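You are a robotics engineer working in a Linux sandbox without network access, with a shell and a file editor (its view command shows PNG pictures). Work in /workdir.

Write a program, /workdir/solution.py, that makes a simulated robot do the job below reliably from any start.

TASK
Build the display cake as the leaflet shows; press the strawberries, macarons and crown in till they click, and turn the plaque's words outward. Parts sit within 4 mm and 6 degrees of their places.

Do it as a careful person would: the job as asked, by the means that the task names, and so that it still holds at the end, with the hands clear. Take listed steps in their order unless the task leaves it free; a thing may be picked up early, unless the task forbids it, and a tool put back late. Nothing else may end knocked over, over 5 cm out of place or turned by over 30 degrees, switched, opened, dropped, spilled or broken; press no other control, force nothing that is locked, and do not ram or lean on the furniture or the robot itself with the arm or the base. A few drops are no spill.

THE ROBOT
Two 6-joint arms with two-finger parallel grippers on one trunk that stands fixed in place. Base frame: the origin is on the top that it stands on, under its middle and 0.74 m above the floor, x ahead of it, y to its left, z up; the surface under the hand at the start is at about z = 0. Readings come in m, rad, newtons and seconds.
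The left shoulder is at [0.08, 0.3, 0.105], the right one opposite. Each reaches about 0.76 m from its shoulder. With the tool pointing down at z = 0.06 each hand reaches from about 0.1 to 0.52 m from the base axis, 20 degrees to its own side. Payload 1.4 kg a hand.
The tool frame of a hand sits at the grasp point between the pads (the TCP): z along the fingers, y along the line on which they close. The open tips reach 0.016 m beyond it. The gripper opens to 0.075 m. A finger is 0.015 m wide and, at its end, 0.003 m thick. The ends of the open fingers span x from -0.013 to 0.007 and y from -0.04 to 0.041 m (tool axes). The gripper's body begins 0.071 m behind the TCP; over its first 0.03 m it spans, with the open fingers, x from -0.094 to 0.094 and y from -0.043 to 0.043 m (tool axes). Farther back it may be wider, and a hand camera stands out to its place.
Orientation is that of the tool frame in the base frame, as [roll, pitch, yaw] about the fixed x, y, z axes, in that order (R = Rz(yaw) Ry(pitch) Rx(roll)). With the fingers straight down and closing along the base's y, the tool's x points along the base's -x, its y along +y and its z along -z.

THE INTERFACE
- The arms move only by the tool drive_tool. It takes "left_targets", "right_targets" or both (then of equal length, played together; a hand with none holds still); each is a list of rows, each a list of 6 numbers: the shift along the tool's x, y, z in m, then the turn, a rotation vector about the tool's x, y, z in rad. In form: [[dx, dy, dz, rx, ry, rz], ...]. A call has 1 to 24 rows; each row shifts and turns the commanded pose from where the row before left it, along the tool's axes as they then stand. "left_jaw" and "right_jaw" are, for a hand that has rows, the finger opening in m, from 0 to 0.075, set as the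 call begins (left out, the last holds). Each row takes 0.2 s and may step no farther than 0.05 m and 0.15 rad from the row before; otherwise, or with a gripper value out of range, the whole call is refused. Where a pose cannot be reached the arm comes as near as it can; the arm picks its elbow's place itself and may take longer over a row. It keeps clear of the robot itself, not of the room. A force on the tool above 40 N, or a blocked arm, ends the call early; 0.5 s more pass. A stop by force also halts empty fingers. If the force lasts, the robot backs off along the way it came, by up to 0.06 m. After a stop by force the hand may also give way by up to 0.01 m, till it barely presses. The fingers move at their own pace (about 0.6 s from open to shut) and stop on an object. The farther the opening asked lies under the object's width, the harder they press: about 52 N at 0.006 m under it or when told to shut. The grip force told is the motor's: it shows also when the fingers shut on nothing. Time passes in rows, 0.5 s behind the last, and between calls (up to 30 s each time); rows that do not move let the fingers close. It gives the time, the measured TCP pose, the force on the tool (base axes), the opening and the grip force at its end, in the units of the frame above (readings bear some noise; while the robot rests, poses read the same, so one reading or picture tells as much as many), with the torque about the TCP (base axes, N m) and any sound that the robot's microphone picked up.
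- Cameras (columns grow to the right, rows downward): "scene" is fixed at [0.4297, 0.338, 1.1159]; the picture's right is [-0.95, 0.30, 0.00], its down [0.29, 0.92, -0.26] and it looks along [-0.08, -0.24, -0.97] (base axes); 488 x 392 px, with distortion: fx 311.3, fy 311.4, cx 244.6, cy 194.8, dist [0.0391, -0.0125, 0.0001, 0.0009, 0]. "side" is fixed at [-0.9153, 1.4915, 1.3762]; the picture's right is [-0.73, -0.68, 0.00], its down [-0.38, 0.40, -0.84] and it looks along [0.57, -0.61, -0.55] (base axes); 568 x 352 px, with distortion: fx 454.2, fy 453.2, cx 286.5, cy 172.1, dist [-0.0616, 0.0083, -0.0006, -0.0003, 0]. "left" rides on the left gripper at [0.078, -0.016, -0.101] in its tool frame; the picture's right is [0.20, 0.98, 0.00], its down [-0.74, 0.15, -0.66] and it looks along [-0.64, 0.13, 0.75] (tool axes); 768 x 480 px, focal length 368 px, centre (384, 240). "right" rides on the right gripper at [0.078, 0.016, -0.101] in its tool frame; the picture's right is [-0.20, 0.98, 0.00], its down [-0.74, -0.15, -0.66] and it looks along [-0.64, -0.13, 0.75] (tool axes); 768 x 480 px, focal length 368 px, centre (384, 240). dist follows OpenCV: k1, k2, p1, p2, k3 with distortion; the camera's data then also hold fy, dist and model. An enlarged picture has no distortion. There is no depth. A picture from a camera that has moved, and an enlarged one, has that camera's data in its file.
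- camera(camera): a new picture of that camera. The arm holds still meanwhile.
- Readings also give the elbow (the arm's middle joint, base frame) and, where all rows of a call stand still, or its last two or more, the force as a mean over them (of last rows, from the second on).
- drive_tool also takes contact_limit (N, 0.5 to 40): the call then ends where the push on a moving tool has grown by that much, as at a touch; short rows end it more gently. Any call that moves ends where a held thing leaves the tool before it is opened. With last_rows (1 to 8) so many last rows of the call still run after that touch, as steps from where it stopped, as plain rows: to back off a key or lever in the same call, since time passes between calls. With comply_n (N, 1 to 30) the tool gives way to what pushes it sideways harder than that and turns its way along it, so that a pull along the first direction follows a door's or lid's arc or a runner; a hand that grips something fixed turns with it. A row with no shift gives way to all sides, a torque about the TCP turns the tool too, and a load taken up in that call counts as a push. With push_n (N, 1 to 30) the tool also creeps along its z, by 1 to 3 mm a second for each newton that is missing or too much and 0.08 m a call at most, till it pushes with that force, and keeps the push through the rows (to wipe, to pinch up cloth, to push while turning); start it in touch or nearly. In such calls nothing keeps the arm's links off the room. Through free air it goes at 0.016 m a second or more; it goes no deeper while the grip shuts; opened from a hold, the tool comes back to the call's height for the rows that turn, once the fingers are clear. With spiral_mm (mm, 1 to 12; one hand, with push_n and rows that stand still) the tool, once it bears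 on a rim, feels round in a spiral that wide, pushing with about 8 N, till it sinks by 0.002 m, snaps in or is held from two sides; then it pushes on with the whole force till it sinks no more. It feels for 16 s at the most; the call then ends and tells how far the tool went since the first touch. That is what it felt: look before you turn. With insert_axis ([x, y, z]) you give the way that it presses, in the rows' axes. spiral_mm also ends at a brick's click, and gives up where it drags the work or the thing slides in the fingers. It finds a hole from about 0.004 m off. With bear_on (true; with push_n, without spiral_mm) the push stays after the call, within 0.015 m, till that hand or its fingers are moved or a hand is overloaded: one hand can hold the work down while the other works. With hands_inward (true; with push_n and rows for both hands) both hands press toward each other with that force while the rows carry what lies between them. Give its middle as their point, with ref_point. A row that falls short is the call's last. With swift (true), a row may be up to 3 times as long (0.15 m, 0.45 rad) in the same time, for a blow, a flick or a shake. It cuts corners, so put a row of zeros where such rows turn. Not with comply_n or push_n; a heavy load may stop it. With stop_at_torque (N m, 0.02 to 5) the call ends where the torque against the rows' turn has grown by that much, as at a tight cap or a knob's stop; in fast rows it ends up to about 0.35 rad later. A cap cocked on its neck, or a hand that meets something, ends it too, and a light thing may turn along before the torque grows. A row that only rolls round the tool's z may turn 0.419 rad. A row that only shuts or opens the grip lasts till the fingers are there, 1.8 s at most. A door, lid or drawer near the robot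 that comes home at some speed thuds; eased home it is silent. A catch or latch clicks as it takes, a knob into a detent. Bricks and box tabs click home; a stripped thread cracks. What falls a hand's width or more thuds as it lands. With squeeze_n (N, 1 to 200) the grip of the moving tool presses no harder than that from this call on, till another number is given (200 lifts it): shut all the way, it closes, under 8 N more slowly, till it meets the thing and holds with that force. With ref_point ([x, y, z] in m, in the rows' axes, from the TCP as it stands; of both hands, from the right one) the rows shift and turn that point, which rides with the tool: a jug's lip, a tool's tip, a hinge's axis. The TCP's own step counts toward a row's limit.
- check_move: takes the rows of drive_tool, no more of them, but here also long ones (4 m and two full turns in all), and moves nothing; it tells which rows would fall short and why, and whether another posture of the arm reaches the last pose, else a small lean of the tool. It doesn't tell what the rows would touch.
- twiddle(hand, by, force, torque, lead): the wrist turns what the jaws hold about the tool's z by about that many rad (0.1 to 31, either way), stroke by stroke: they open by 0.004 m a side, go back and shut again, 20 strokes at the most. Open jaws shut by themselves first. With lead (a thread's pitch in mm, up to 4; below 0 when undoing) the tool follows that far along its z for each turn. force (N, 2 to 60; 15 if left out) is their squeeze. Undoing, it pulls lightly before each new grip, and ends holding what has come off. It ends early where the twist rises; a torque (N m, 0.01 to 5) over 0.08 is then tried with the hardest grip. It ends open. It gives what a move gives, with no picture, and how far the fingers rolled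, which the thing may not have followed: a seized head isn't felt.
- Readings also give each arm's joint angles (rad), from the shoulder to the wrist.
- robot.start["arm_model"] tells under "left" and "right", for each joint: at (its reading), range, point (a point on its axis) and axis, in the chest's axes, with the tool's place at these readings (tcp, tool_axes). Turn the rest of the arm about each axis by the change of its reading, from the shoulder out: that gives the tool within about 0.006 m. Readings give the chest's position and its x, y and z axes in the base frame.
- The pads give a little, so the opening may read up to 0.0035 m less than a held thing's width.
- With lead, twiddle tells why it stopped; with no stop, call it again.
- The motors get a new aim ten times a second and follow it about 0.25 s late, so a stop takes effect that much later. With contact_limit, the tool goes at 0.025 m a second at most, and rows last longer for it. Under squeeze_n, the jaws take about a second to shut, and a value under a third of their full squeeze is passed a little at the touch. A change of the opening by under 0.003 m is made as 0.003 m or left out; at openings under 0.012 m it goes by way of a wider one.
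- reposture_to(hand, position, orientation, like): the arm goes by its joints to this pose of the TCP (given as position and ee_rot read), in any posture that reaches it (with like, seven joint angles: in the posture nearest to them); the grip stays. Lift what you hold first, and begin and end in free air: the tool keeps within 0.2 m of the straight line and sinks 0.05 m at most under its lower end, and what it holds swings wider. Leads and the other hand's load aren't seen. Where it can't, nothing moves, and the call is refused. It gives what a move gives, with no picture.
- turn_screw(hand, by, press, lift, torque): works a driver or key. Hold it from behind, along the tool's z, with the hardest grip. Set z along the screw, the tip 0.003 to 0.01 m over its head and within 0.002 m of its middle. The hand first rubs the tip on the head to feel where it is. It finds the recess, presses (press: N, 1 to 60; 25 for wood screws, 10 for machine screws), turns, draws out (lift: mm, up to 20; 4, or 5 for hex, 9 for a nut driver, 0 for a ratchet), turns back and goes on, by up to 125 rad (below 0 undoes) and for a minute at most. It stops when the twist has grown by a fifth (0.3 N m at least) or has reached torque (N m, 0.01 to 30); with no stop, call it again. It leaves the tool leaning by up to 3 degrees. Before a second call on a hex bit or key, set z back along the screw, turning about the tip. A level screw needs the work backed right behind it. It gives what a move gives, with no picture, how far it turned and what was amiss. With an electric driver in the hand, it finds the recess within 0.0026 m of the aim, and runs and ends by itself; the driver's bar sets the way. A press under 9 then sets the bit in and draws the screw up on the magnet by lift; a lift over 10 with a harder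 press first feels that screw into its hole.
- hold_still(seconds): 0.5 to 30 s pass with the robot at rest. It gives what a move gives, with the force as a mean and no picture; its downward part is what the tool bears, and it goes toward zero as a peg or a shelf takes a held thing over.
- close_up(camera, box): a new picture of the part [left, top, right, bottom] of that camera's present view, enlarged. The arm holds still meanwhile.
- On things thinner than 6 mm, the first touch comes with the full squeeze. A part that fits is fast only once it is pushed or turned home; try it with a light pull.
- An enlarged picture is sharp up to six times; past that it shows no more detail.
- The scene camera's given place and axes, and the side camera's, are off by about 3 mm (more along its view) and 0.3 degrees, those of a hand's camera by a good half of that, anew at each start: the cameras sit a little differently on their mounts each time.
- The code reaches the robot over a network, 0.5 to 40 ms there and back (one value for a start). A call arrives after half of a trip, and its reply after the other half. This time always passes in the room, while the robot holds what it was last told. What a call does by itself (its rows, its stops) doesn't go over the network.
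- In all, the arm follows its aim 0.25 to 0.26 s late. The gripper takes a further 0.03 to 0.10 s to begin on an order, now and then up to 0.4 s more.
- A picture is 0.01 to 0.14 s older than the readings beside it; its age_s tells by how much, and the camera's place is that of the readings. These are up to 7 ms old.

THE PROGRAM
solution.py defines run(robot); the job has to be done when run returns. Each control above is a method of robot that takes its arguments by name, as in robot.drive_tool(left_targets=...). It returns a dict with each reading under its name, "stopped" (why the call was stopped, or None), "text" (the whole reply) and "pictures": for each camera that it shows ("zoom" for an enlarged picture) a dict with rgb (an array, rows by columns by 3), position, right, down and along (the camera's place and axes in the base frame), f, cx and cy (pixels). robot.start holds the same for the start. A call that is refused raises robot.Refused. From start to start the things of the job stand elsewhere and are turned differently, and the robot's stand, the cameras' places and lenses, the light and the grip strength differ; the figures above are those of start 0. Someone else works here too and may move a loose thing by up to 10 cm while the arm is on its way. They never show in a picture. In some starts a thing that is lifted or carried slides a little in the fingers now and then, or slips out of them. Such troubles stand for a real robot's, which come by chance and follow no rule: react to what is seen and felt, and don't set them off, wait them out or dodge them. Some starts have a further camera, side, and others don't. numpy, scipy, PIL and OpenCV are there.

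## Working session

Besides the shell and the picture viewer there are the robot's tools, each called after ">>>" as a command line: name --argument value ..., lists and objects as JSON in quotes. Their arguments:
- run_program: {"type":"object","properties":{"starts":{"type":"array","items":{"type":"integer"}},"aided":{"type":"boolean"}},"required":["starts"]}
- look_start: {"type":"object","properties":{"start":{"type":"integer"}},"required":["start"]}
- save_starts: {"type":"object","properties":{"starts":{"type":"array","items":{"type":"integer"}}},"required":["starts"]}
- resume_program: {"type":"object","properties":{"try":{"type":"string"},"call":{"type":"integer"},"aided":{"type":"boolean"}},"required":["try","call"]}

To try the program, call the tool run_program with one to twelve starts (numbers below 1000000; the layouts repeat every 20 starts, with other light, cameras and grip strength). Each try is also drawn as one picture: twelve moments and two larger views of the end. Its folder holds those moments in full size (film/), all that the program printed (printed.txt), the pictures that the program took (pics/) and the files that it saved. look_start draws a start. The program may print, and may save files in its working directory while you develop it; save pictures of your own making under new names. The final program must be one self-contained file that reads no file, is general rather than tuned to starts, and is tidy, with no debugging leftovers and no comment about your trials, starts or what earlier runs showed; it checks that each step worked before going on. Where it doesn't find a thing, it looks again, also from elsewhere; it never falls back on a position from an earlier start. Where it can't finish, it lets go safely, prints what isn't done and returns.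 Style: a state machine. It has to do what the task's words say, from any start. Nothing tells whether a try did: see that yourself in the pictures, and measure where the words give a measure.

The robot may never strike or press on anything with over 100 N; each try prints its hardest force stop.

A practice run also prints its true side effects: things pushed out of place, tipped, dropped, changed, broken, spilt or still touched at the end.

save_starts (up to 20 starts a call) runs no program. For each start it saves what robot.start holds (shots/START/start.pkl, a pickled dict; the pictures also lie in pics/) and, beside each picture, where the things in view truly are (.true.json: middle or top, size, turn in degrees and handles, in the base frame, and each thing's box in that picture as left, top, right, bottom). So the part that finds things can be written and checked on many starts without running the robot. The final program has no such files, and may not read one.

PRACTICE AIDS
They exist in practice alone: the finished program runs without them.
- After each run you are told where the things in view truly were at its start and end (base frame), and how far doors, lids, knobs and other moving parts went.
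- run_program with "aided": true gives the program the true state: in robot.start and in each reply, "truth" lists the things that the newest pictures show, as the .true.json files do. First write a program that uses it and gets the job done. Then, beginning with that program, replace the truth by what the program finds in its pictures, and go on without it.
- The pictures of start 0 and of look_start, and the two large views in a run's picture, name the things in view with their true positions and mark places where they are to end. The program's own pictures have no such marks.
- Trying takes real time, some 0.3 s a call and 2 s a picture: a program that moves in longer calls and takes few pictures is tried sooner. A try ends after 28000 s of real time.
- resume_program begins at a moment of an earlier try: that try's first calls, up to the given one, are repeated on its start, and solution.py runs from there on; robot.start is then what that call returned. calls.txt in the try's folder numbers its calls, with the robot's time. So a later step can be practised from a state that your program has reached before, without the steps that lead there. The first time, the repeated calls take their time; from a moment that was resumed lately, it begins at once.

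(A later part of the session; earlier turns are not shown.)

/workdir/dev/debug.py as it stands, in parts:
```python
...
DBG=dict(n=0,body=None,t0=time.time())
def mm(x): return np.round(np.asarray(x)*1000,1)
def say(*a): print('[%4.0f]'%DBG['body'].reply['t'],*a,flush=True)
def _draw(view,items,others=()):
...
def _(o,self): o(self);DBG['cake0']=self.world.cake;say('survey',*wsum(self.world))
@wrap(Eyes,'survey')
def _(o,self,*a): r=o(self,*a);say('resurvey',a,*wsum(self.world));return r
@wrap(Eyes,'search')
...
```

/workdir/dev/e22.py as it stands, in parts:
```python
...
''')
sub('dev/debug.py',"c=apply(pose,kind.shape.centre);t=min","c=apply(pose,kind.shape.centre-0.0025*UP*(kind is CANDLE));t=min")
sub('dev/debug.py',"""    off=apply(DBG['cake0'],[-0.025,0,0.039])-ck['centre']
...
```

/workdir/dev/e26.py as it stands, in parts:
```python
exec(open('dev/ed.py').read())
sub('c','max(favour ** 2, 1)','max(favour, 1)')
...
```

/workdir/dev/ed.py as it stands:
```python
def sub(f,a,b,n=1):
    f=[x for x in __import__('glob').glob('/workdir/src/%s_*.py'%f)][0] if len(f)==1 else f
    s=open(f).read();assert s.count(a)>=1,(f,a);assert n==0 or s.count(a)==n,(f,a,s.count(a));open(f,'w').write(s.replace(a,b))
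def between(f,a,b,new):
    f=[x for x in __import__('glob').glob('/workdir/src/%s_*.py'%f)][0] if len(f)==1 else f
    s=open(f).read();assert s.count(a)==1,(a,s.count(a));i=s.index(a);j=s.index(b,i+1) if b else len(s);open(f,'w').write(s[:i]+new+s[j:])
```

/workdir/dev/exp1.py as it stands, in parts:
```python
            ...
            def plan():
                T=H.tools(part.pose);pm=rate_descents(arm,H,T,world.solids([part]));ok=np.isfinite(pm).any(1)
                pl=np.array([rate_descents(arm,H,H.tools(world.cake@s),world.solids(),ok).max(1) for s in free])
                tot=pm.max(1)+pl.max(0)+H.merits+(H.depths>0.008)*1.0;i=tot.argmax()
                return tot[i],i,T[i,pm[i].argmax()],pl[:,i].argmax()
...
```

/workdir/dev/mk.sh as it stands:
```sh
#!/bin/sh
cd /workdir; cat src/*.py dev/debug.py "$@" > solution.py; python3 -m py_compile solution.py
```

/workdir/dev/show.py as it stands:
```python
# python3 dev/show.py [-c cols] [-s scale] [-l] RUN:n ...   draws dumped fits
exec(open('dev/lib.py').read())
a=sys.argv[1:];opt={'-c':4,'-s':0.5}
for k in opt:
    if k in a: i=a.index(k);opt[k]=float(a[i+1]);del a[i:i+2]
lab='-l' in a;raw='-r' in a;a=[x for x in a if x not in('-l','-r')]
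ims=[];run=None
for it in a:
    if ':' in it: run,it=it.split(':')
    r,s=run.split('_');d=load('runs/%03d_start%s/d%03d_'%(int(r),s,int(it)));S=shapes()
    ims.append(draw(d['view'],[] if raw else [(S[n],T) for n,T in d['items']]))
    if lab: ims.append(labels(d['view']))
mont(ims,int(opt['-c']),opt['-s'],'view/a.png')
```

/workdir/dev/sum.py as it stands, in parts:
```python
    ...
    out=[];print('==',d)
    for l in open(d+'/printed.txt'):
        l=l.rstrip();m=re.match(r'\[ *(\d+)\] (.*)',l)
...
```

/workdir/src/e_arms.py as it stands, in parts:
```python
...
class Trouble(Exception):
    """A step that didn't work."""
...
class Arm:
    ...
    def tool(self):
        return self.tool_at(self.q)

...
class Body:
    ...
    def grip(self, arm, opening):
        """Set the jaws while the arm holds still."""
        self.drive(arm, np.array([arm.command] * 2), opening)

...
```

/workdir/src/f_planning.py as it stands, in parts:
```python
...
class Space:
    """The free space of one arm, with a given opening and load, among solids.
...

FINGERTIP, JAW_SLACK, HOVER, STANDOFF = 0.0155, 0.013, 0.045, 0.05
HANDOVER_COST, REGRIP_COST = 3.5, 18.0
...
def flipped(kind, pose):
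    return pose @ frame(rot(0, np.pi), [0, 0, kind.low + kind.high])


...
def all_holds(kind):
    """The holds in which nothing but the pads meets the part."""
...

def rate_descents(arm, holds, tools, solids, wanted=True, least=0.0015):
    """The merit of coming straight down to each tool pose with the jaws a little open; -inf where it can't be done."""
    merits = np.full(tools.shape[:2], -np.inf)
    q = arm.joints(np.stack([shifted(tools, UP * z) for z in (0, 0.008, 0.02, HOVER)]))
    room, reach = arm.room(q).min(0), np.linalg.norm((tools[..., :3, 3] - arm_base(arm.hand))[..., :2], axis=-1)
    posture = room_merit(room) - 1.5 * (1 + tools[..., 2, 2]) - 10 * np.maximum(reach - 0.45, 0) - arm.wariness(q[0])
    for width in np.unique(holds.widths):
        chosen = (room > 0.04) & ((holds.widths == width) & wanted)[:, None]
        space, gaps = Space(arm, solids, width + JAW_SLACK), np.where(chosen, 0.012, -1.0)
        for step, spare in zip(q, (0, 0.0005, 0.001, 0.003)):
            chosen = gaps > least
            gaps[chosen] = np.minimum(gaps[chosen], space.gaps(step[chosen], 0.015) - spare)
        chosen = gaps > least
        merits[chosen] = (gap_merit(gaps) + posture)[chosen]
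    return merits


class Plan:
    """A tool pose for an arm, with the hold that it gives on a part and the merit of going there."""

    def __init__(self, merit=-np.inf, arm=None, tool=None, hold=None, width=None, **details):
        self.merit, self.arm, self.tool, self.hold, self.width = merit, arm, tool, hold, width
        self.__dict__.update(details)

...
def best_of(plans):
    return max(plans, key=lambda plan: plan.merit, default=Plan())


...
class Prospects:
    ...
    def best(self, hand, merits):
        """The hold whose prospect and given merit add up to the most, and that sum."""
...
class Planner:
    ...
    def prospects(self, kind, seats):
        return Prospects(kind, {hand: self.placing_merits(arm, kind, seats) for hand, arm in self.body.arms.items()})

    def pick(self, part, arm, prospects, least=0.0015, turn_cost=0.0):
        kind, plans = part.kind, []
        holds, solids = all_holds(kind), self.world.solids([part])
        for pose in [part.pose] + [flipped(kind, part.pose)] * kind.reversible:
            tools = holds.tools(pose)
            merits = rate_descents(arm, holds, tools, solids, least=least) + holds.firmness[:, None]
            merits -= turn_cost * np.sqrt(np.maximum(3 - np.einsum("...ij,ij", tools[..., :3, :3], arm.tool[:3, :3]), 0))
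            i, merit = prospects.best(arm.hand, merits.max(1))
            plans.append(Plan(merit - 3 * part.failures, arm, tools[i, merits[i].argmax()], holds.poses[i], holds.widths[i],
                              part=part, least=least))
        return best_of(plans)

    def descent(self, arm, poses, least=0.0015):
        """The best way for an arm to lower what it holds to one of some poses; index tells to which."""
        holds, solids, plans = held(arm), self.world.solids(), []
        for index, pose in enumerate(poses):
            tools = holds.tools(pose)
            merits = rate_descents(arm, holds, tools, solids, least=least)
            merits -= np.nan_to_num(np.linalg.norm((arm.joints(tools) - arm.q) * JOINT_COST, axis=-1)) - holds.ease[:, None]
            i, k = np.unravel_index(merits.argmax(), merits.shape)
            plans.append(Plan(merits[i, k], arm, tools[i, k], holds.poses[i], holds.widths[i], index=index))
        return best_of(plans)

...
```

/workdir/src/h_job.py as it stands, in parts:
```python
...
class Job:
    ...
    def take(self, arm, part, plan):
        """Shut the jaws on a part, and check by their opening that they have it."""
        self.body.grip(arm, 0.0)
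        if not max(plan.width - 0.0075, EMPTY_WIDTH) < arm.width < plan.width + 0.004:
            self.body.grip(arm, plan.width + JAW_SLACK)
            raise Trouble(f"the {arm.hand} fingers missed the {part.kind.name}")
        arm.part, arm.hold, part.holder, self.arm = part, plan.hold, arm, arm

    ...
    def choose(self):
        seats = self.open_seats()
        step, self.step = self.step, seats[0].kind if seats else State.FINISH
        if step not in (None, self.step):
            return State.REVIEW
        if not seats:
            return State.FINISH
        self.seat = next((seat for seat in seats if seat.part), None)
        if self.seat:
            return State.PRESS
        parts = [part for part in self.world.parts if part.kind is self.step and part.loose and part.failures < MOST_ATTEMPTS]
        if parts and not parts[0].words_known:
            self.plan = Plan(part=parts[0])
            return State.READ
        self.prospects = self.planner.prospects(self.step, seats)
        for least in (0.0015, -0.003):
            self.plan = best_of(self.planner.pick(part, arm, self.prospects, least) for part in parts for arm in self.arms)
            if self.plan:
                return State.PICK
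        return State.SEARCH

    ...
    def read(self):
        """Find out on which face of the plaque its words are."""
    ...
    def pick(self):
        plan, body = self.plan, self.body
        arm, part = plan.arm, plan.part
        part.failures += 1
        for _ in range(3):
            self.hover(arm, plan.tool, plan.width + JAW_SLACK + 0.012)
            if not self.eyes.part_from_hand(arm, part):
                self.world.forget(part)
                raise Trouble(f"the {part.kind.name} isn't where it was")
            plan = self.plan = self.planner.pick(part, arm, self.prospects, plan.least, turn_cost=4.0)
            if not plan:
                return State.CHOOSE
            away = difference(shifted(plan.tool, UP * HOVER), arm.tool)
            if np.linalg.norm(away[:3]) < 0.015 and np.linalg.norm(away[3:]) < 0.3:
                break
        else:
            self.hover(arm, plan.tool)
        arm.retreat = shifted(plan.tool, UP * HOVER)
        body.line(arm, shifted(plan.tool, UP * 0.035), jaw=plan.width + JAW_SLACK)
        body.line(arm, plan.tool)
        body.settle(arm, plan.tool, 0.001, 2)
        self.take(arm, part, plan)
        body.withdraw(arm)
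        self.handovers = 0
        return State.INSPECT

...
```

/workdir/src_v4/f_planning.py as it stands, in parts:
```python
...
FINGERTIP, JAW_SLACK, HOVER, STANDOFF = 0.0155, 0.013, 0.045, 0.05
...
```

```bash
cd /workdir && cat > dev/e27.py <<'EOF'
exec(open('dev/ed.py').read())
sub('f','FINGERTIP, JAW_SLACK, HOVER, STANDOFF = 0.0155, 0.013, 0.045, 0.05','FINGERTIP, JAW_SLACK, TIGHT_SLACK, HOVER, STANDOFF = 0.0155, 0.013, 0.007, 0.045, 0.05')
sub('f','wanted=True, least=0.0015):','wanted=True, least=0.0015, slack=JAW_SLACK):')
sub('f','Space(arm, solids, width + JAW_SLACK), np.where','Space(arm, solids, width + slack), np.where')
between('f','    def pick(self, part, arm, prospects','    def descent','''    def pick(self, part, arm, prospects, tight=False, turn_cost=0.0):
        """The best way for an arm to pick a part up. In a tight one the jaws open less and may brush its neighbours."""
        kind, plans = part.kind, []
        holds, solids = all_holds(kind), self.world.solids([part] + ["cloth"] * tight)
        least, slack = (-0.003, TIGHT_SLACK) if tight else (0.0015, JAW_SLACK)
        for pose in [part.pose] + [flipped(kind, part.pose)] * kind.reversible:
            tools = holds.tools(pose)
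            merits = rate_descents(arm, holds, tools, solids, least=least, slack=slack) + holds.firmness[:, None]
            merits -= turn_cost * np.sqrt(np.maximum(3 - np.einsum("...ij,ij", tools[..., :3, :3], arm.tool[:3, :3]), 0))
            i, merit = prospects.best(arm.hand, merits.max(1))
            plans.append(Plan(merit - 3 * part.failures, arm, tools[i, merits[i].argmax()], holds.poses[i], holds.widths[i],
                              part=part, tight=tight, slack=slack))
        return best_of(plans)

''')
sub('h','''        for least in (0.0015, -0.003):
            self.plan = best_of(self.planner.pick(part, arm, self.prospects, least) for''','''        for tight in (False, True):
            self.plan = best_of(self.planner.pick(part, arm, self.prospects, tight) for''')
sub('h','plan.least, turn_cost','plan.tight, turn_cost')
sub('h','''UP * 0.035), jaw=plan.width + JAW_SLACK)''','''UP * 0.035), jaw=plan.width + plan.slack)''')
sub('h','''            self.body.grip(arm, plan.width + JAW_SLACK)
            raise Trouble(f"the {arm.hand} fingers''','''            self.body.grip(arm, plan.width + plan.slack)
            raise Trouble(f"the {arm.hand} fingers''')
sub('f','''hold=None, width=None, **details):
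        self.merit, self.arm, self.tool, self.hold, self.width = merit, arm, tool, hold, width
''','''hold=None, width=None, slack=JAW_SLACK, **details):
        self.merit, self.arm, self.tool, self.hold, self.width, self.slack = merit, arm, tool, hold, width, slack
''')
# debug output to a file
s=open('dev/debug.py').read()
s=s.replace("def say(*a): print('[%4.0f]'%DBG['body'].reply['t'],*a,flush=True)","""STORY=open('story.txt','w');_print=print
def say(*a): _print('[%4.0f]'%DBG['body'].reply['t'],*a,flush=True,file=STORY)
def print(*a): _print(*a,flush=True);_print(*a,flush=True,file=STORY)""")
s=s.replace("def _(o,self,*a): r=o(self,*a);say('resurvey',a,","def _(o,self,*a,**k): r=o(self,*a,**k);say('resurvey',a or k or '',")
open('dev/debug.py','w').write(s)
sub('dev/sum.py',"open(d+'/printed.txt')","open(d+('/printed.txt' if run<17 else '/story.txt'))")
EOF
python3 dev/e27.py; (python3 dev/t28.py 11 4 8 & python3 dev/t28.py 3 9 1; wait)
```

```text
3 26s st106 L-120(-8) H10(-6) P(-2) | st108 L-120(-8) H20(-6) P(-2) | st108 L-140(-8) H20(-6) P(-2) | st109 L160(-11) H30(-7) P(-3) | ma6 L20(-1) P(-1) | ma4 L20(-1) P(-1) | ma37 L30(-2) P(-2) | ma91 L-120(-7) H10(-4) P(-2) | pi0 R20(-0) P(-1) | pi1 R30(-0) P(-1) | pi0 R30(-0) P(-1) | pi1 R30(-1) P(-2) | ti0 R30(-2) P(-3) | cr86 L-100(-16) H40(-13) P(-2)p-6 | ca0 R40(-1) P(-2) | ca0 R40(-4) P(-5) | ca0 R40(-4) P(-5) | ca0 R40(-8) P(-8) | pl0 L20(-2) P(-2)
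11 27s st97 L-120(-9) H10(-6) P(-2) | st103 L-110(-10) H20(-7) P(-2) | st108 L150(-10) H20(-7) P(-2) | st101 L80(-13) P(-10) | ma3 L20(-2) P(-1) | ma37 L30(-2) P(-1) | ma33 L60(-7) P(-5) | ma90 L-120(-7) H10(-4) P(-2) | pi1 R20(-0) P(-1) | pi2 R30(-0) P(-1) | pi1 R30(-0) P(-1) | pi1 R30(-1) P(-2) | ti0 R30(-2) P(-3) | cr3 L40(-2) P(-3)p-6 | ca0 R40(-1) P(-2) | ca0 R40(-4) P(-5) | ca0 R40(-4) P(-5) | ca0 R40(-7) P(-7) | pl0 L10(-2) P(-2)
9 21s st107 L-140(-7) H10(-5) P(-2) | st101 L-130(-7) H20(-6) P(-2) | st108 L-130(-12) H20(-6) P(-2) | st110 L-120(-15) H20(-6) P(-2) | ma5 L20(-1) P(-1) | ma3 L20(-2) P(-1) | ma37 L50(-3) P(-3) | NO macaron 1/1 | pi84 L-80(-5) H20(-1) P(-1) | pi87 R90(-8) H20(-2) P(-1) | NO pillar 2/2 | NO tier 1/1 | NO crown 1/1 | ca0 R30(-1) P(-2) | ca0 R40(-1) P(-2) | ca0 R40(-1) P(-2) | ca0 R40(-1) P(-2) | pl0 L10(-2) P(-2)
4 27s st107 L150(-10) H20(-6) P(-2) | st107 L150(-12) H30(-8) P(-3) | st109 L130(-21) H30(-12) P(-3) | st108 L100(-23) H40(-14) P(-5) | ma11 L10(-1) P(-1) | ma3 L10(-1) P(-1) | ma5 L20(-2) P(-1) | ma36 L10(-5) P(-2) | pi0 R30(-1) P(-2) | pi0 R30(-1) P(-3) | pi1 R40(-2) P(-3) | pi1 R40(-2) P(-3) | ti0 L30(-2) P(-2) | cr3 L30(-2) P(-2)p-6 | ca0 R40(-2) P(-3) | ca0 L40(-2) P(-2) | ca0 R50(-5) P(-6) | ca0 L50(-6) P(-5) | pl0 L20(-5) P(-2)
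1 24s st93 L70(-7) P(-6) | st108 L-120(-28) H10(-6) P(-2) | st94 L-110(-9) H20(-7) P(-2) | NO strawberry 1/1 | ma4 L10(-1) P(-2) | ma5 L20(-2) P(-1) | ma4 L20(-2) P(-1) | ma35 L-40(-17) H50(-11) P(-3) | pi1 R20(-0) P(-1) | pi0 R20(-0) P(-1) | pi1 R30(-0) P(-1) | pi87 R-90(-10) H20(-1) P(-1) | ti0 R40(-2) P(-3) | NO crown 1/1 | ca0 R40(-1) P(-2) | ca0 R40(-1) P(-2) | ca0 R40(-2) P(-3) | ca0 R40(-2) P(-3) | pl0 L10(-3) P(-2)
8 23s st108 L-130(-8) H10(-5) P(-2) | st97 L70(-9) P(-6) | st95 L70(-11) P(-7) | st90 L110(-15) H20(-10) P(-2) | ma1 R10(-1) P(-1) | ma2 L20(-1) P(-1) | ma38 L30(-3) P(-2) | ma90 L-120(-7) H10(-4) P(-2) | pi2 R20(-0) P(-1) | pi1 R20(-0) P(-1) | pi0 R20(-0) P(-1) | pi88 R-80(-30) H30(-3) P(-2) | ti0 R30(-1) P(-2) | cr3 R30(-3) P(-3)p-6 | ca0 R30(-1) P(-2) | ca0 R30(-3) P(-4) | ca0 R40(-4) P(-5) | ca0 R40(-4) P(-5) | pl0 L20(-2) P(-2)
```

```bash
cd /workdir && dev/mk.sh
```

```text
(no output)
```

>>> run_program --starts '[1,4,8,9]' --aided true

```text
start 1: the program ran to its end; ended at 1177 s after 1293 calls; force stops 0; side effects: none; picture: runs/017_start1/film.png
truly, at the start (base frame, m): display cake middle [0.303, 0.026, 0.039], turned -86.0 degrees; cake pillar middle [0.446, -0.2, 0.046], turned -43.0 degrees; cake pillar middle [0.41, -0.407, 0.036], turned -113.0 degrees; cake pillar middle [0.351, -0.18, 0.046], turned 119.0 degrees; cake pillar middle [0.521, -0.374, 0.012], turned 112.0 degrees; upper tier middle [0.248, -0.232, 0.051], turned 42.0 degrees; model candle middle [0.349, -0.323, 0.039], turned -86.0 degrees; model candle middle [0.312, -0.372, 0.039], turned -86.0 degrees; model candle middle [0.254, -0.328, 0.039], turned -86.0 degrees; model candle middle [0.217, -0.378, 0.039], turned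 -86.0 degrees; greeting plaque middle [0.207, 0.358, 0.03], turned -86.0 degrees; model strawberry middle [0.243, 0.465, 0.013], turned -138.0 degrees; model macaron middle [0.392, 0.465, 0.015], turned -173.0 degrees; model strawberry middle [0.208, 0.466, 0.014], turned 31.0 degrees; model macaron middle [0.238, 0.189, 0.025], turned -23.0 degrees; model strawberry middle [0.277, 0.431, 0.024], turned 148.0 degrees
truly, at the end (base frame, m): display cake middle [0.304, 0.025, 0.039], turned -86.0 degrees; cake pillar middle [0.357, 0.003, 0.104], turned -130.0 degrees; cake pillar middle [0.306, 0.0, 0.104], turned -94.0 degrees; cake pillar middle [0.303, 0.051, 0.104], turned -171.0 degrees; cake pillar middle [0.353, 0.055, 0.104], turned -68.0 degrees; upper tier middle [0.33, 0.027, 0.172], turned 94.0 degrees; model candle middle [0.354, 0.054, 0.213], turned -105.0 degrees; model candle middle [0.357, 0.003, 0.213], turned -88.0 degrees; model candle middle [0.307, 0.0, 0.213], turned -89.0 degrees; model candle middle [0.303, 0.05, 0.213], turned 38.0 degrees; greeting plaque middle [0.188, 0.018, 0.028], turned -86.0 degrees; model strawberry middle [0.271, 0.078, 0.091], turned 5.0 degrees; model macaron middle [0.406, 0.032, 0.084], turned 54.0 degrees; model strawberry middle [0.388, -0.023, 0.091], turned 119.0 degrees; model macaron middle [0.324, 0.104, 0.084], turned -85.0 degrees; model strawberry middle [0.38, 0.085, 0.091], turned 136.0 degrees
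pick: the left fingers missed the strawberry
place: the pillar has turned in the fingers
The cake is built.

start 4: the program ran to its end; ended at 1021 s after 1246 calls; force stops 0; side effects: none; picture: runs/017_start4/film.png
truly, at the start (base frame, m): display cake middle [0.326, 0.118, 0.039], turned -85.0 degrees; cake pillar middle [0.427, -0.278, 0.046], turned 85.0 degrees; cake pillar middle [0.375, -0.258, 0.046], turned 57.0 degrees; cake pillar middle [0.484, -0.16, 0.046], turned 1.0 degrees; cake pillar middle [0.37, -0.323, 0.036], turned 17.0 degrees; upper tier middle [0.347, -0.115, 0.051], turned 122.0 degrees; model candle middle [0.378, -0.227, 0.039], turned -85.0 degrees; model candle middle [0.343, -0.278, 0.039], turned -85.0 degrees; greeting plaque middle [0.215, 0.449, 0.03], turned -85.0 degrees; model strawberry middle [0.188, 0.469, 0.023], turned -18.0 degrees; model macaron middle [0.413, 0.516, 0.025], turned -108.0 degrees; model strawberry middle [0.27, 0.465, 0.023], turned 16.0 degrees; model macaron middle [0.348, 0.438, 0.025], turned -178.0 degrees; model strawberry middle [0.25, 0.569, 0.014], turned 111.0 degrees; model macaron middle [0.397, 0.383, 0.027], turned -85.0 degrees; model strawberry middle [0.12, 0.371, 0.013], turned -82.0 degrees
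truly, at the end (base frame, m): display cake middle [0.326, 0.118, 0.039], turned -85.0 degrees; cake pillar middle [0.329, 0.092, 0.104], turned 73.0 degrees; cake pillar middle [0.375, 0.148, 0.104], turned 69.0 degrees; cake pillar middle [0.38, 0.097, 0.104], turned -28.0 degrees; cake pillar middle [0.324, 0.144, 0.104], turned 45.0 degrees; upper tier middle [0.353, 0.121, 0.172], turned -175.0 degrees; model candle middle [0.376, 0.148, 0.213], turned -79.0 degrees; model candle middle [0.38, 0.098, 0.213], turned -38.0 degrees; model candle middle [0.325, 0.143, 0.213], turned -51.0 degrees; model candle middle [0.33, 0.093, 0.213], turned -78.0 degrees; greeting plaque middle [0.211, 0.107, 0.028], turned -84.0 degrees; model strawberry middle [0.293, 0.169, 0.091], turned -170.0 degrees; model macaron middle [0.429, 0.127, 0.084], turned 165.0 degrees; model strawberry middle [0.303, 0.061, 0.091], turned 152.0 degrees; model macaron middle [0.275, 0.113, 0.084], turned 85.0 degrees; model strawberry middle [0.411, 0.071, 0.091], turned 102.0 degrees
pick: the left arm may not go there
pick: the left arm may not go there
pick: the left arm may not go there
pick: the left arm may not go there
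pick: the left arm may not go there
pick: the left arm may not go there
pick: the left arm may not go there
pick: the left arm may not go there
pick: the left arm may not go there
pick: the left arm may not go there
pick: the left fingers missed the crown
Not done: strawberry

start 8: the program ran to its end; ended at 882 s after 1135 calls; force stops 0; side effects: none; picture: runs/017_start8/film.png
truly, at the start (base frame, m): display cake middle [0.328, -0.108, 0.039], turned -96.0 degrees; cake pillar middle [0.483, -0.324, 0.009], turned -89.0 degrees; cake pillar middle [0.393, -0.36, 0.046], turned 71.0 degrees; cake pillar middle [0.326, -0.51, 0.046], turned 83.0 degrees; cake pillar middle [0.426, -0.559, 0.036], turned 98.0 degrees; upper tier middle [0.271, -0.341, 0.051], turned -129.0 degrees; model candle middle [0.311, -0.456, 0.039], turned -96.0 degrees; model candle middle [0.267, -0.498, 0.039], turned -96.0 degrees; model candle middle [0.217, -0.446, 0.039], turned -96.0 degrees; model candle middle [0.172, -0.488, 0.039], turned -96.0 degrees; greeting plaque middle [0.285, 0.239, 0.03], turned -96.0 degrees; model strawberry middle [0.259, 0.287, 0.024], turned 26.0 degrees; model macaron middle [0.438, 0.316, 0.013], turned -48.0 degrees; model strawberry middle [0.303, 0.349, 0.014], turned 1.0 degrees; model macaron middle [0.432, 0.019, 0.018], turned 176.0 degrees; model strawberry middle [0.358, 0.351, 0.013], turned 41.0 degrees
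truly, at the end (base frame, m): display cake middle [0.33, -0.11, 0.039], turned -97.0 degrees; cake pillar middle [0.483, -0.324, 0.009], turned -89.0 degrees; cake pillar middle [0.384, -0.091, 0.104], turned 124.0 degrees; cake pillar middle [0.327, -0.135, 0.104], turned 94.0 degrees; cake pillar middle [0.378, -0.141, 0.104], turned 132.0 degrees; upper tier middle [0.271, -0.341, 0.051], turned -129.0 degrees; model candle middle [0.311, -0.456, 0.039], turned -96.0 degrees; model candle middle [0.267, -0.498, 0.039], turned -96.0 degrees; model candle middle [0.217, -0.446, 0.039], turned -96.0 degrees; model candle middle [0.172, -0.488, 0.039], turned -96.0 degrees; greeting plaque middle [0.215, -0.095, 0.028], turned -97.0 degrees; model strawberry middle [0.417, -0.066, 0.091], turned 122.0 degrees; model macaron middle [0.432, -0.123, 0.084], turned -170.0 degrees; model strawberry middle [0.403, -0.174, 0.091], turned 79.0 degrees; model macaron middle [0.346, -0.189, 0.084], turned -155.0 degrees; model strawberry middle [0.295, -0.16, 0.091], turned 131.0 degrees
pick: no free way for the right arm
pick: no free way for the right arm
pick: no free way for the right arm
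pick: no free way for the right arm
pick: no free way for the right arm
pick: no free way for the right arm
pick: no free way for the right arm
pick: no free way for the right arm
pick: no free way for the right arm
pick: no free way for the right arm
place: the plaque doesn't go into its seat
Not done: pillar, tier, crown, candle, candle, candle, candle

start 9: the program ran to its end; ended at 2182 s after 2191 calls; force stops 0; side effects: none; picture: runs/017_start9/film.png
truly, at the start (base frame, m): display cake middle [0.306, -0.018, 0.039], turned -93.0 degrees; cake pillar middle [0.383, -0.193, 0.046], turned -48.0 degrees; cake pillar middle [0.353, -0.411, 0.046], turned -44.0 degrees; cake pillar middle [0.382, -0.352, 0.046], turned 122.0 degrees; cake pillar middle [0.276, -0.474, 0.009], turned -2.0 degrees; upper tier middle [0.26, -0.223, 0.051], turned -172.0 degrees; model candle middle [0.326, -0.353, 0.039], turned -93.0 degrees; model candle middle [0.283, -0.398, 0.039], turned -93.0 degrees; model candle middle [0.231, -0.349, 0.039], turned -93.0 degrees; model candle middle [0.189, -0.394, 0.039], turned -93.0 degrees; greeting plaque middle [0.259, 0.339, 0.03], turned -93.0 degrees; model strawberry middle [0.168, 0.3, 0.014], turned 74.0 degrees; model macaron middle [0.458, 0.407, 0.025], turned -145.0 degrees; model strawberry middle [0.316, 0.444, 0.013], turned -66.0 degrees; model macaron middle [0.372, 0.35, 0.025], turned -76.0 degrees; model strawberry middle [0.343, 0.286, 0.024], turned 150.0 degrees
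truly, at the end (base frame, m): display cake middle [0.306, -0.018, 0.039], turned -93.0 degrees; cake pillar middle [0.356, -0.046, 0.104], turned 37.0 degrees; cake pillar middle [0.359, 0.005, 0.104], turned 88.0 degrees; cake pillar middle [0.305, -0.043, 0.104], turned -130.0 degrees; cake pillar middle [0.308, 0.008, 0.104], turned -134.0 degrees; upper tier middle [0.333, -0.018, 0.172], turned 176.0 degrees; model candle middle [0.215, -0.209, 0.014], turned -58.0 degrees; model candle middle [0.357, -0.045, 0.213], turned -47.0 degrees; model candle middle [0.309, 0.009, 0.213], turned -99.0 degrees; model candle middle [0.305, -0.042, 0.213], turned 32.0 degrees; greeting plaque middle [0.19, -0.011, 0.032], turned -94.0 degrees; model macaron middle [0.409, -0.024, 0.084], turned 123.0 degrees; model strawberry middle [0.28, 0.038, 0.091], turned 2.0 degrees; model macaron middle [0.255, -0.015, 0.084], turned -104.0 degrees; model strawberry middle [0.383, -0.077, 0.091], turned 89.0 degrees; model macaron middle [0.327, -0.096, 0.084], turned -69.0 degrees
hand_over: the left fingers missed the candle
hand_over: the left fingers missed the candle
hand_over: the left fingers missed the candle
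hand_over: the left fingers missed the candle
hand_over: the left fingers missed the candle
hand_over: the left fingers missed the candle
hand_over: the left fingers missed the candle
hand_over: the left fingers missed the candle
hand_over: the left fingers missed the candle
hand_over: the left fingers missed the candle
hand_over: the left fingers missed the candle
hand_over: the left fingers missed the candle
hand_over: the left fingers missed the candle
hand_over: the left fingers missed the candle
hand_over: the left fingers missed the candle
hand_over: the left fingers missed the candle
hand_over: the left fingers missed the candle
hand_over: the left fingers missed the candle
hand_over: the left fingers missed the candle
hand_over: the left fingers missed the candle
hand_over: the left fingers missed the candle
Not done: candle
```

```bash
cd /workdir && python3 dev/sum.py 17 | cut -c1-900 | awk '!s[$0]++'
```

```text
== runs/017_start1
survey {}  | 159 st91 L70(-7) SET_DOWN@177 | 188 st90 L60(-8) P0(-6) in snap | 228 st107 L-100(-9) H10 P2(-1) MISS in snap | 304 st109 L80(-32) 
  !! pick: the left fingers missed the strawberry
   | 332 st107 L-120(-7) H20 P1(-1) in snap | 402 st104 L-120(-8) H20 P3(-1) in snap | 477 ma3 L20(-1) P5(-0) in snap | 526 ma3 L20(-1) P6(-1) in snap | 563 ma4 L20(-1) P4(-0) in snap | 600 ma158 L-160(-8) H10 P7(-1) in snap | 674 pi1 R20(-0) P10(-0) 081_held:NONE in | 711 pi1 R20(-0) 086_held:NONE P8(-0) 088_held:NONE 090_held(e4 t18/1) 
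  !! place: the pillar has turned in the fingers
   P11(-1) in | 762 pi0 R30(-0) P9(-0) in | 793 pi88 R-90(-10) H20 110_held:NONE P8(-0) in | 860 ti0 R40(-2) P12(-2) in | 901 cr86 L70(-7) P13(-4) in snap | 961 ca0 R40(-1) P16(-2) MISS in | 1007 ca0 R50(-4) 148_held:NONE P17(-5) in | 1037 ca0 R50(-4) P15(-4) in | 1073 ca0 R40(-9) P14(-9) in | 1125 pl1 L10(-6) P18(-1) in DONE@1177 
  !! The cake is built.
  
== runs/017_start4
survey {}  | 146 st109 L150(-10) H20 P2(-1) in snap | 214 st107 L150(-11) H30 P3(-1) in snap | 281 st105 L130(-17) H30 P1(-2) in snap | 344 st107 L110(-23) 
  !! pick: the left arm may not go there
   | 353 st107 L110(-31) 
   | 353 st107 L110(-39) 
   | 353 st107 L110(-47) 
   | 353 st107 L110(-55) 
   | 353 st107 L110(-63) 
   | 353 st107 L110(-71) 
   | 353 st107 L110(-79) 
   | 353 st107 L110(-87) 
   | 353 st107 L110(-95) 
   SEARCH@353 SEARCH@364 SEARCH@364 SEARCH@364 SEARCH@364 SEARCH@364 SEARCH@364 | 364 ma7 L10(-1) P5(-0) MISS in snap | 407 ma5 L20(-1) P4(-0) in snap | 440 ma6 L20(-1) P6(-0) MISS in snap | 482 ma32 L10(-3) P7(-0) in snap | 517 pi1 R20(-0) P10(-1) 109_held:NONE in | 556 pi1 R30(-1) P11(-1) MISS in | 595 pi1 R30(-1) P9(-2) in | 625 pi0 R40(-2) P8(-2) 132_held:NONE in | 662 ti0 L30(-2) P12(-1) in <>> left row 1: the arm can't take that pose from this posture; short b> | 707 cr2 L40(-2) 
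  !! pick: the left fingers missed the crown
   | 726 cr85 L70(-12) P13(-4) MISS MISS MISS in snap | 802 ca0 R40(-1) P16(-2) in | 835 ca0 L40(-2) P15(-1) in | 879 ca0 R50(-5) P17(-5) in | 912 ca0 L50(-6) P14(-5) in | 967 pl1 L-0(-9) P18(-2) 205_held:NONE 207_held:NONE in DONE@1021 
  !! Not done: strawberry
== runs/017_start8
survey {}  | 142 st108 L-130(-8) H10 P2(-1) in snap | 209 st103 R-100(-9) H20 P1(-1) snap in | 264 st102 L150(-9) 020_look(e5 t111/107) H10 P3(-2) in snap | 323 st91 L110(-15) H20 P0(-1) in snap | 391 ma0 R20(-1) P5(-0) MISS in snap | 436 ma31 L20(-2) P6(-0) in snap | 484 ma38 L40(-5) P4(-2) in snap | 522 ma89 L-120(-7) H10 P7(-1) in snap | 585 pi1 R20(-0) P10(-0) 076_held:NONE in | 618 pi1 R20(-0) P8(-0) 083_held:NONE 085_held:NONE in | 648 pi1 R20(-0) P11(-0) in | 677 pi89 R-70(-33) 
  !! pick: no free way for the right arm
   | 684 pi89 R-80(-40) 
   | 684 pi89 R-70(-46) 
   | 684 pi89 R-80(-52) 
   | 684 pi89 R-70(-59) 
   | 684 pi89 R-80(-65) 
   | 684 pi89 R-70(-72) 
   | 684 pi89 R-80(-78) 
   | 684 pi89 R-70(-85) 
   | 684 pi89 R-80(-91) 
   SEARCH@684 SEARCH@684 SEARCH@684 SEARCH@684 SEARCH@684 SEARCH@684 SEARCH@684 | 712 pl1 L20(-4) 141_look(e4 t8/0) P18(-0) 144_held(e6 t1/4) MISS 148_held:NONE MISS MISS MISS MISS MISS MISS MISS MISS MISS MISS MISS 
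  !! place: the plaque doesn't go into its seat
   P18(-5) MISS in DONE@882 
  !! Not done: pillar, tier, crown, candle, candle, candle, candle
== runs/017_start9
survey {'pillar': 1, 'tier': 1}  | 142 st107 L-140(-7) H10 P2(-1) in snap | 216 st108 L-140(-8) H20 P1(-1) MISS MISS MISS MISS MISS in snap | 334 st99 L-130(-8) H10 P3(-2) in snap | 408 st98 L-90(-38) H20 P0(-2) in snap | 480 ma2 L20(-1) P5(-0) in snap | 522 ma4 L20(-1) P6(-0) in snap | 555 ma2 L30(-2) 065_look(e8 t85/0) P4(-1) in snap | 598 ma38 L50(-3) P7(-2) 077_held:NONE in snap | 639 pi1 R20(-0) 083_held:NONE P10(-0) 085_held:NONE 087_held:NONE in | 679 pi0 R20(-0) 090_held:NONE P8(-0) 092_held:NONE 094_held:NONE in | 716 pi2 R20(-0) P11(-0) in | 747 pi86 R-70(-9) H20 107_held:NONE P9(-0) in | 817 ti0 R30(-1) P12(-1) in | 852 cr3 L40(-2) P13(-2) in snap | 900 ca0 R40(-1) P16(-1) MISS in | 948 ca0 R40(-3) P15(-4) MISS in | 992 ca0 R40(-3) P17(-5) in | 1023 ca0 R40(-7) H70 
  !! hand_over: the left fingers missed the candle
   166_held(e6 t15/22) H70 
   171_held(e6 t15/22) H70 
   176_held(e5 t15/23) SET_DOWN@1159 | 1180 ca90 R90(-31) 178_held:NONE H40 179_offe(e3 t87/94) 
   183_held(e2 t150/30) H50 184_offe(e1 t113/67) 
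   188_held(e2 t150/31 NONE) H40 189_offe(e0 t79/101) 
   193_held(e1 t150/30 NONE) SET_DOWN@1316 | 1334 ca90 R-90(-34) H50 
   H60 
   H50 
   SET_DOWN@1456 | 1474 ca90 R90(-37) H40 
   SET_DOWN@1588 | 1611 ca90 R90(-40) H50 
   SET_DOWN@1732 | 1750 ca90 R90(-43) H40 247_offe(e3 t76/104) 
   251_held(e1 t151/30) H50 252_offe(e2 t100/80) 
   256_held(e1 t151/30 NONE) H50 
   261_held(e2 t151/30 NONE) SET_DOWN@1879 | 1896 ca90 R-90(-46) H40 
   SET_DOWN@2015 | 2037 ca90 R90(-49) SET_DOWN@2048 | 2059 ca90 R90(-52) SET_DOWN@2068 | 2078 ca90 R90(-55) SET_DOWN@2087 SEARCH@2097 SEARCH@2110 SEARCH@2116 SEARCH@2116 SEARCH@2121 SEARCH@2126 SEARCH@2126 | 2135 pl5 L-0(-6) P18(-2) 306_held:NONE MISS 310_held(e2 t11/1) in 311_chec(e4 t0/9) DONE@2182 
  !! Not done: candle
```

View /workdir/runs/017_start1/film.png

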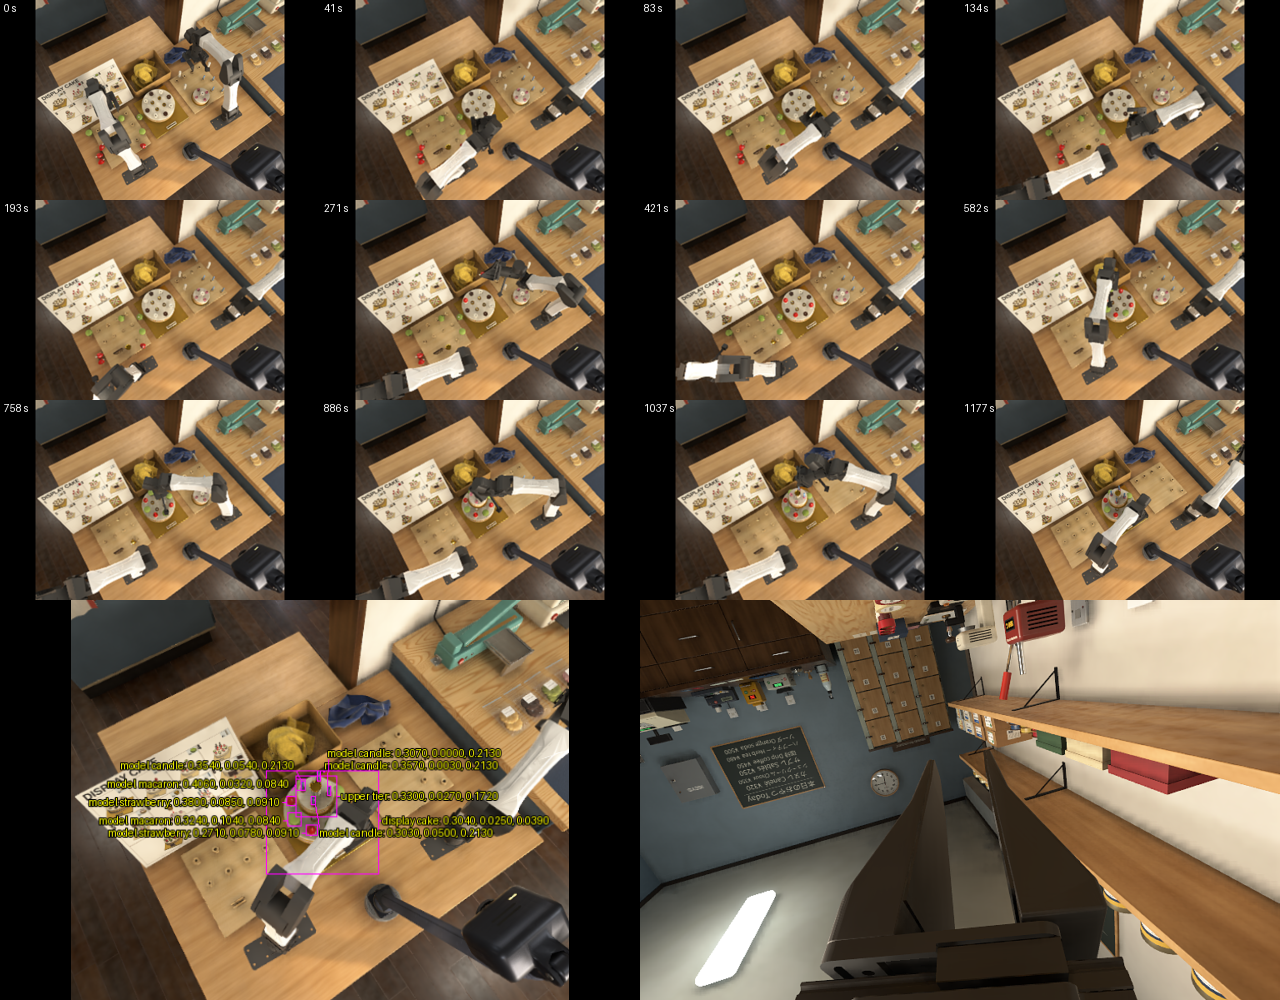

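```bash
cd /workdir && sed -n '/1023\] PICK/,/1159\]/p' runs/017_start9/story.txt | head -16 | cut -c1-200; python3 dev/show.py -c 3 -s 0.7 17_9:162 166 179
```

```text
[1023] PICK right candle tilt 0 at [ 325. -345.   41.] merit -7.0 angle 40 w 8 tool tilt 40 cpu 1.3
[1028] d160_look_candle q0.57 sh0.93 moved [-0.8 -0.1  1.2] turned 1 TRUE err [1.7 0.4 0.7] tilt 1/0
[1033]    take w 7.0 F [-1.1  1.4 -0.5] shift [-0.1  0.3 -0.3]
[1034] d161_held_candle w7.0 q0.19 sh0.79 moved [-5.2 -0.7  0. ] angle 40->46 side -0.9 TRUE err [ 4.5 -0.   1.8] tilt 7/1
[1034] HAND_OVER left  merit -15.0 angle 70 w 8 tool tilt 50 cpu 0.7
[1048] d162_offered_candle w7.0 q0.56 sh0.85 moved [-1.  -0.5  4.1] angle 70->73 side -2.2 TRUE err [-0.4 -1.4 -0.1] tilt 34/37
hand_over: the left fingers missed the candle
[1070] resurvey  {} cake [328.4 -11.6] tilts pl0
[1070] d166_held_candle w7.0 q0.24 sh0.61 moved [-0.5  0.2  1.2] angle 46->46 side -0.2 TRUE err [5.7 1.  1.5] tilt 15/22
[1070] HAND_OVER left  merit -14.2 angle 70 w 8 tool tilt 77 cpu 0.9
[1089] d167_offered_candle w7.0 q0.50 sh0.84 moved [-1.2 -1.4  5.5] angle 71->75 side -0.9 TRUE err [-0.2 -1.  -0.6] tilt 50/50
hand_over: the left fingers missed the candle
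[1113] resurvey  {} cake [328.4 -11.6] tilts pl0
[1113] d171_held_candle w7.0 q0.24 sh0.63 moved [ 0.3  0.2 -0. ] angle 46->46 side -0.1 TRUE err [5.5 1.7 0.9] tilt 15/22
[1113] HAND_OVER left  merit -14.6 angle 70 w 8 tool tilt 62 cpu 0.9
[1133] d172_offered_candle w7.0 q0.66 sh0.81 moved [-1.5 -0.4  4.3] angle 70->75 side 1.3 TRUE err [-0.8 -0.8 -0.3] tilt 46/47
```

View /workdir/view/a.png

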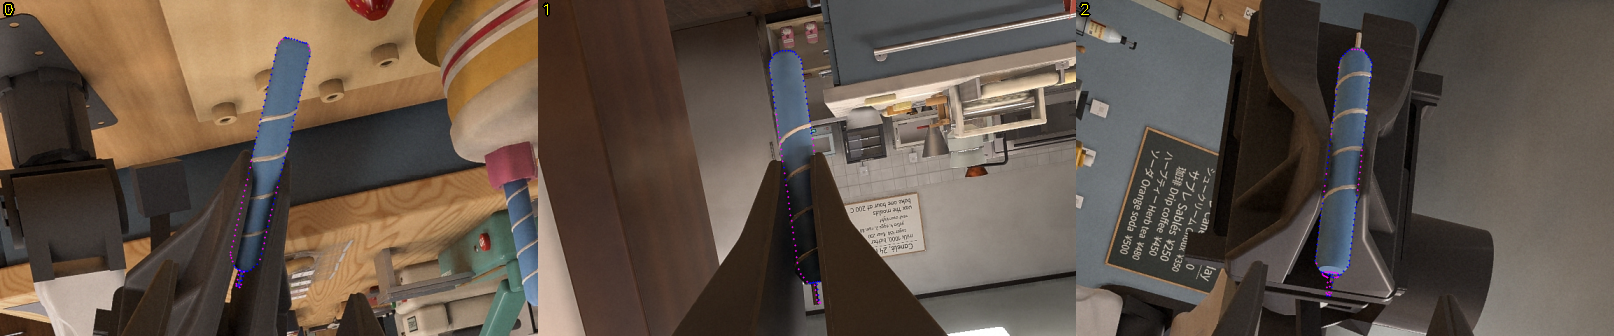

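```bash
cd /workdir && grep -A1 "'left_jaw': 0.0}" runs/017_start9/log.txt | grep "^t:" | sed 's/left_moment[^|]*|//; s/right_moment[^|]*|//; s/[a-z]*_position[^|]*|//g' | awk '$2>1000' | head -8 | cut -c1-220; sed -n '/^def hand_spheres/,/^def arm_sph/p' src/a_geometry.py;  grep -n -B1 -A3 "^FINGER_OUTLINE" src/*.py
```

```text
t: 1056.4 |  left_force: [0.5, 0.7, 1.5] | left_mean force: [0.03, 0.84, 0.89] |  left_grip_width: 0.0182 | left_finger_force: 52.7 |  right_force: [0.2, -1.7, 1.7] | right_mean force: [0.51, -0.74, 1.61] |  right_grip_w
t: 1097.8 |  left_force: [0.7, 3.7, -1.2] | left_mean force: [0.56, 3.45, -2.22] |  left_grip_width: 0.0181 | left_finger_force: 52.3 |  right_force: [0.7, 0.4, 1.3] | right_mean force: [1.68, 0.46, 1.47] |  right_grip_w
t: 1143.3 |  left_force: [0.5, 4.8, 1.3] | left_mean force: [0.2, 4.55, 1.8] |  left_grip_width: 0.016 | left_finger_force: 53.0 |  right_force: [1.3, -0.2, 1.1] | right_mean force: [0.27, -1.48, 1.28] |  right_grip_widt
t: 1216.7 |  left_force: [0.1, 1.1, 0.7] | left_mean force: [0.85, 0.84, 1.32] |  left_grip_width: 0.0139 | left_finger_force: 52.7 |  right_force: [-0.1, -0.4, -0.5] | right_mean force: [0.11, -0.35, -1.38] |  right_gri
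t: 1256.8 |  left_force: [0.2, -0.2, -2.7] | left_mean force: [-0.26, -0.4, -3.02] |  left_grip_width: 0.0146 | left_finger_force: 53.0 |  right_force: [2.0, 0.2, 1.5] | right_mean force: [2.05, -0.62, 1.74] |  right_gri
t: 1300.9 |  left_force: [0.7, 0.5, 0.2] | left_mean force: [0.69, 0.06, 1.05] |  left_grip_width: 0.0148 | left_finger_force: 52.9 |  right_force: [2.6, -0.9, 0.6] | right_mean force: [2.15, -0.09, 0.91] |  right_grip_w
t: 1366.0 |  left_force: [2.4, 0.9, 0.5] | left_mean force: [1.83, 1.06, 0.8] |  left_grip_width: 0.0157 | left_finger_force: 52.6 |  right_force: [1.4, 0.4, 0.7] | right_mean force: [1.56, 0.16, 1.39] |  right_grip_widt
t: 1405.8 |  left_force: [-1.6, 2.6, -1.1] | left_mean force: [-1.29, 1.61, -1.78] |  left_grip_width: 0.016 | left_finger_force: 53.4 |  right_force: [1.2, -1.2, 2.2] | right_mean force: [1.28, 0.04, 1.67] |  right_grip
def hand_spheres(hand, opening):
    y = -0.016 * SIDE[hand]
    stalk = [(x, y * (x + 0.044) / 0.129, -0.122 + 0.11 * x, 0.009) for x in (-0.005, 0.012, 0.029, 0.046, 0.063)]
    finger = FINGER + [0, opening / 2, 0, 0]
    return np.vstack([finger, finger * [1, -1, 1, 1], PALM, stalk, [(0.085, 1.1 * y, -0.11, 0.019)]])


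LINK_SPHERES = (np.array([(0, 0, z, r) for z, r in ((0.09, 0.04), (0.15, 0.04), (0.21, 0.045), (0.264, 0.052))]),
                np.array([(x, 0, 0.06, r) for x, r in ((0.02, 0.048), (0.08, 0.04), (0.135, 0.036), (0.19, 0.036),
                                                      (0.245, 0.042))]),
                np.array([(0.03, 0, 0.035, 0.035), (0.074, 0, 0.05, 0.042)]))


def arm_spheres(hand, q, opening, load=None):
src/a_geometry.py-180-# Along the finger: z, least x, most x, thickness.
src/a_geometry.py:181:FINGER_OUTLINE = np.array([[15.5, -5, 7, 3], [0, -17, 7, 5], [-10, -25, 7, 7], [-20, -34, 7, 11], [-30, -44, 7, 15],
src/a_geometry.py-182-                           [-40, -56, 7, 20], [-50, -76, 8, 25], [-56, -95, 8, 28], [-71, -95, 8, 28]]) / 1000
src/a_geometry.py-183-
src/a_geometry.py-184-
```

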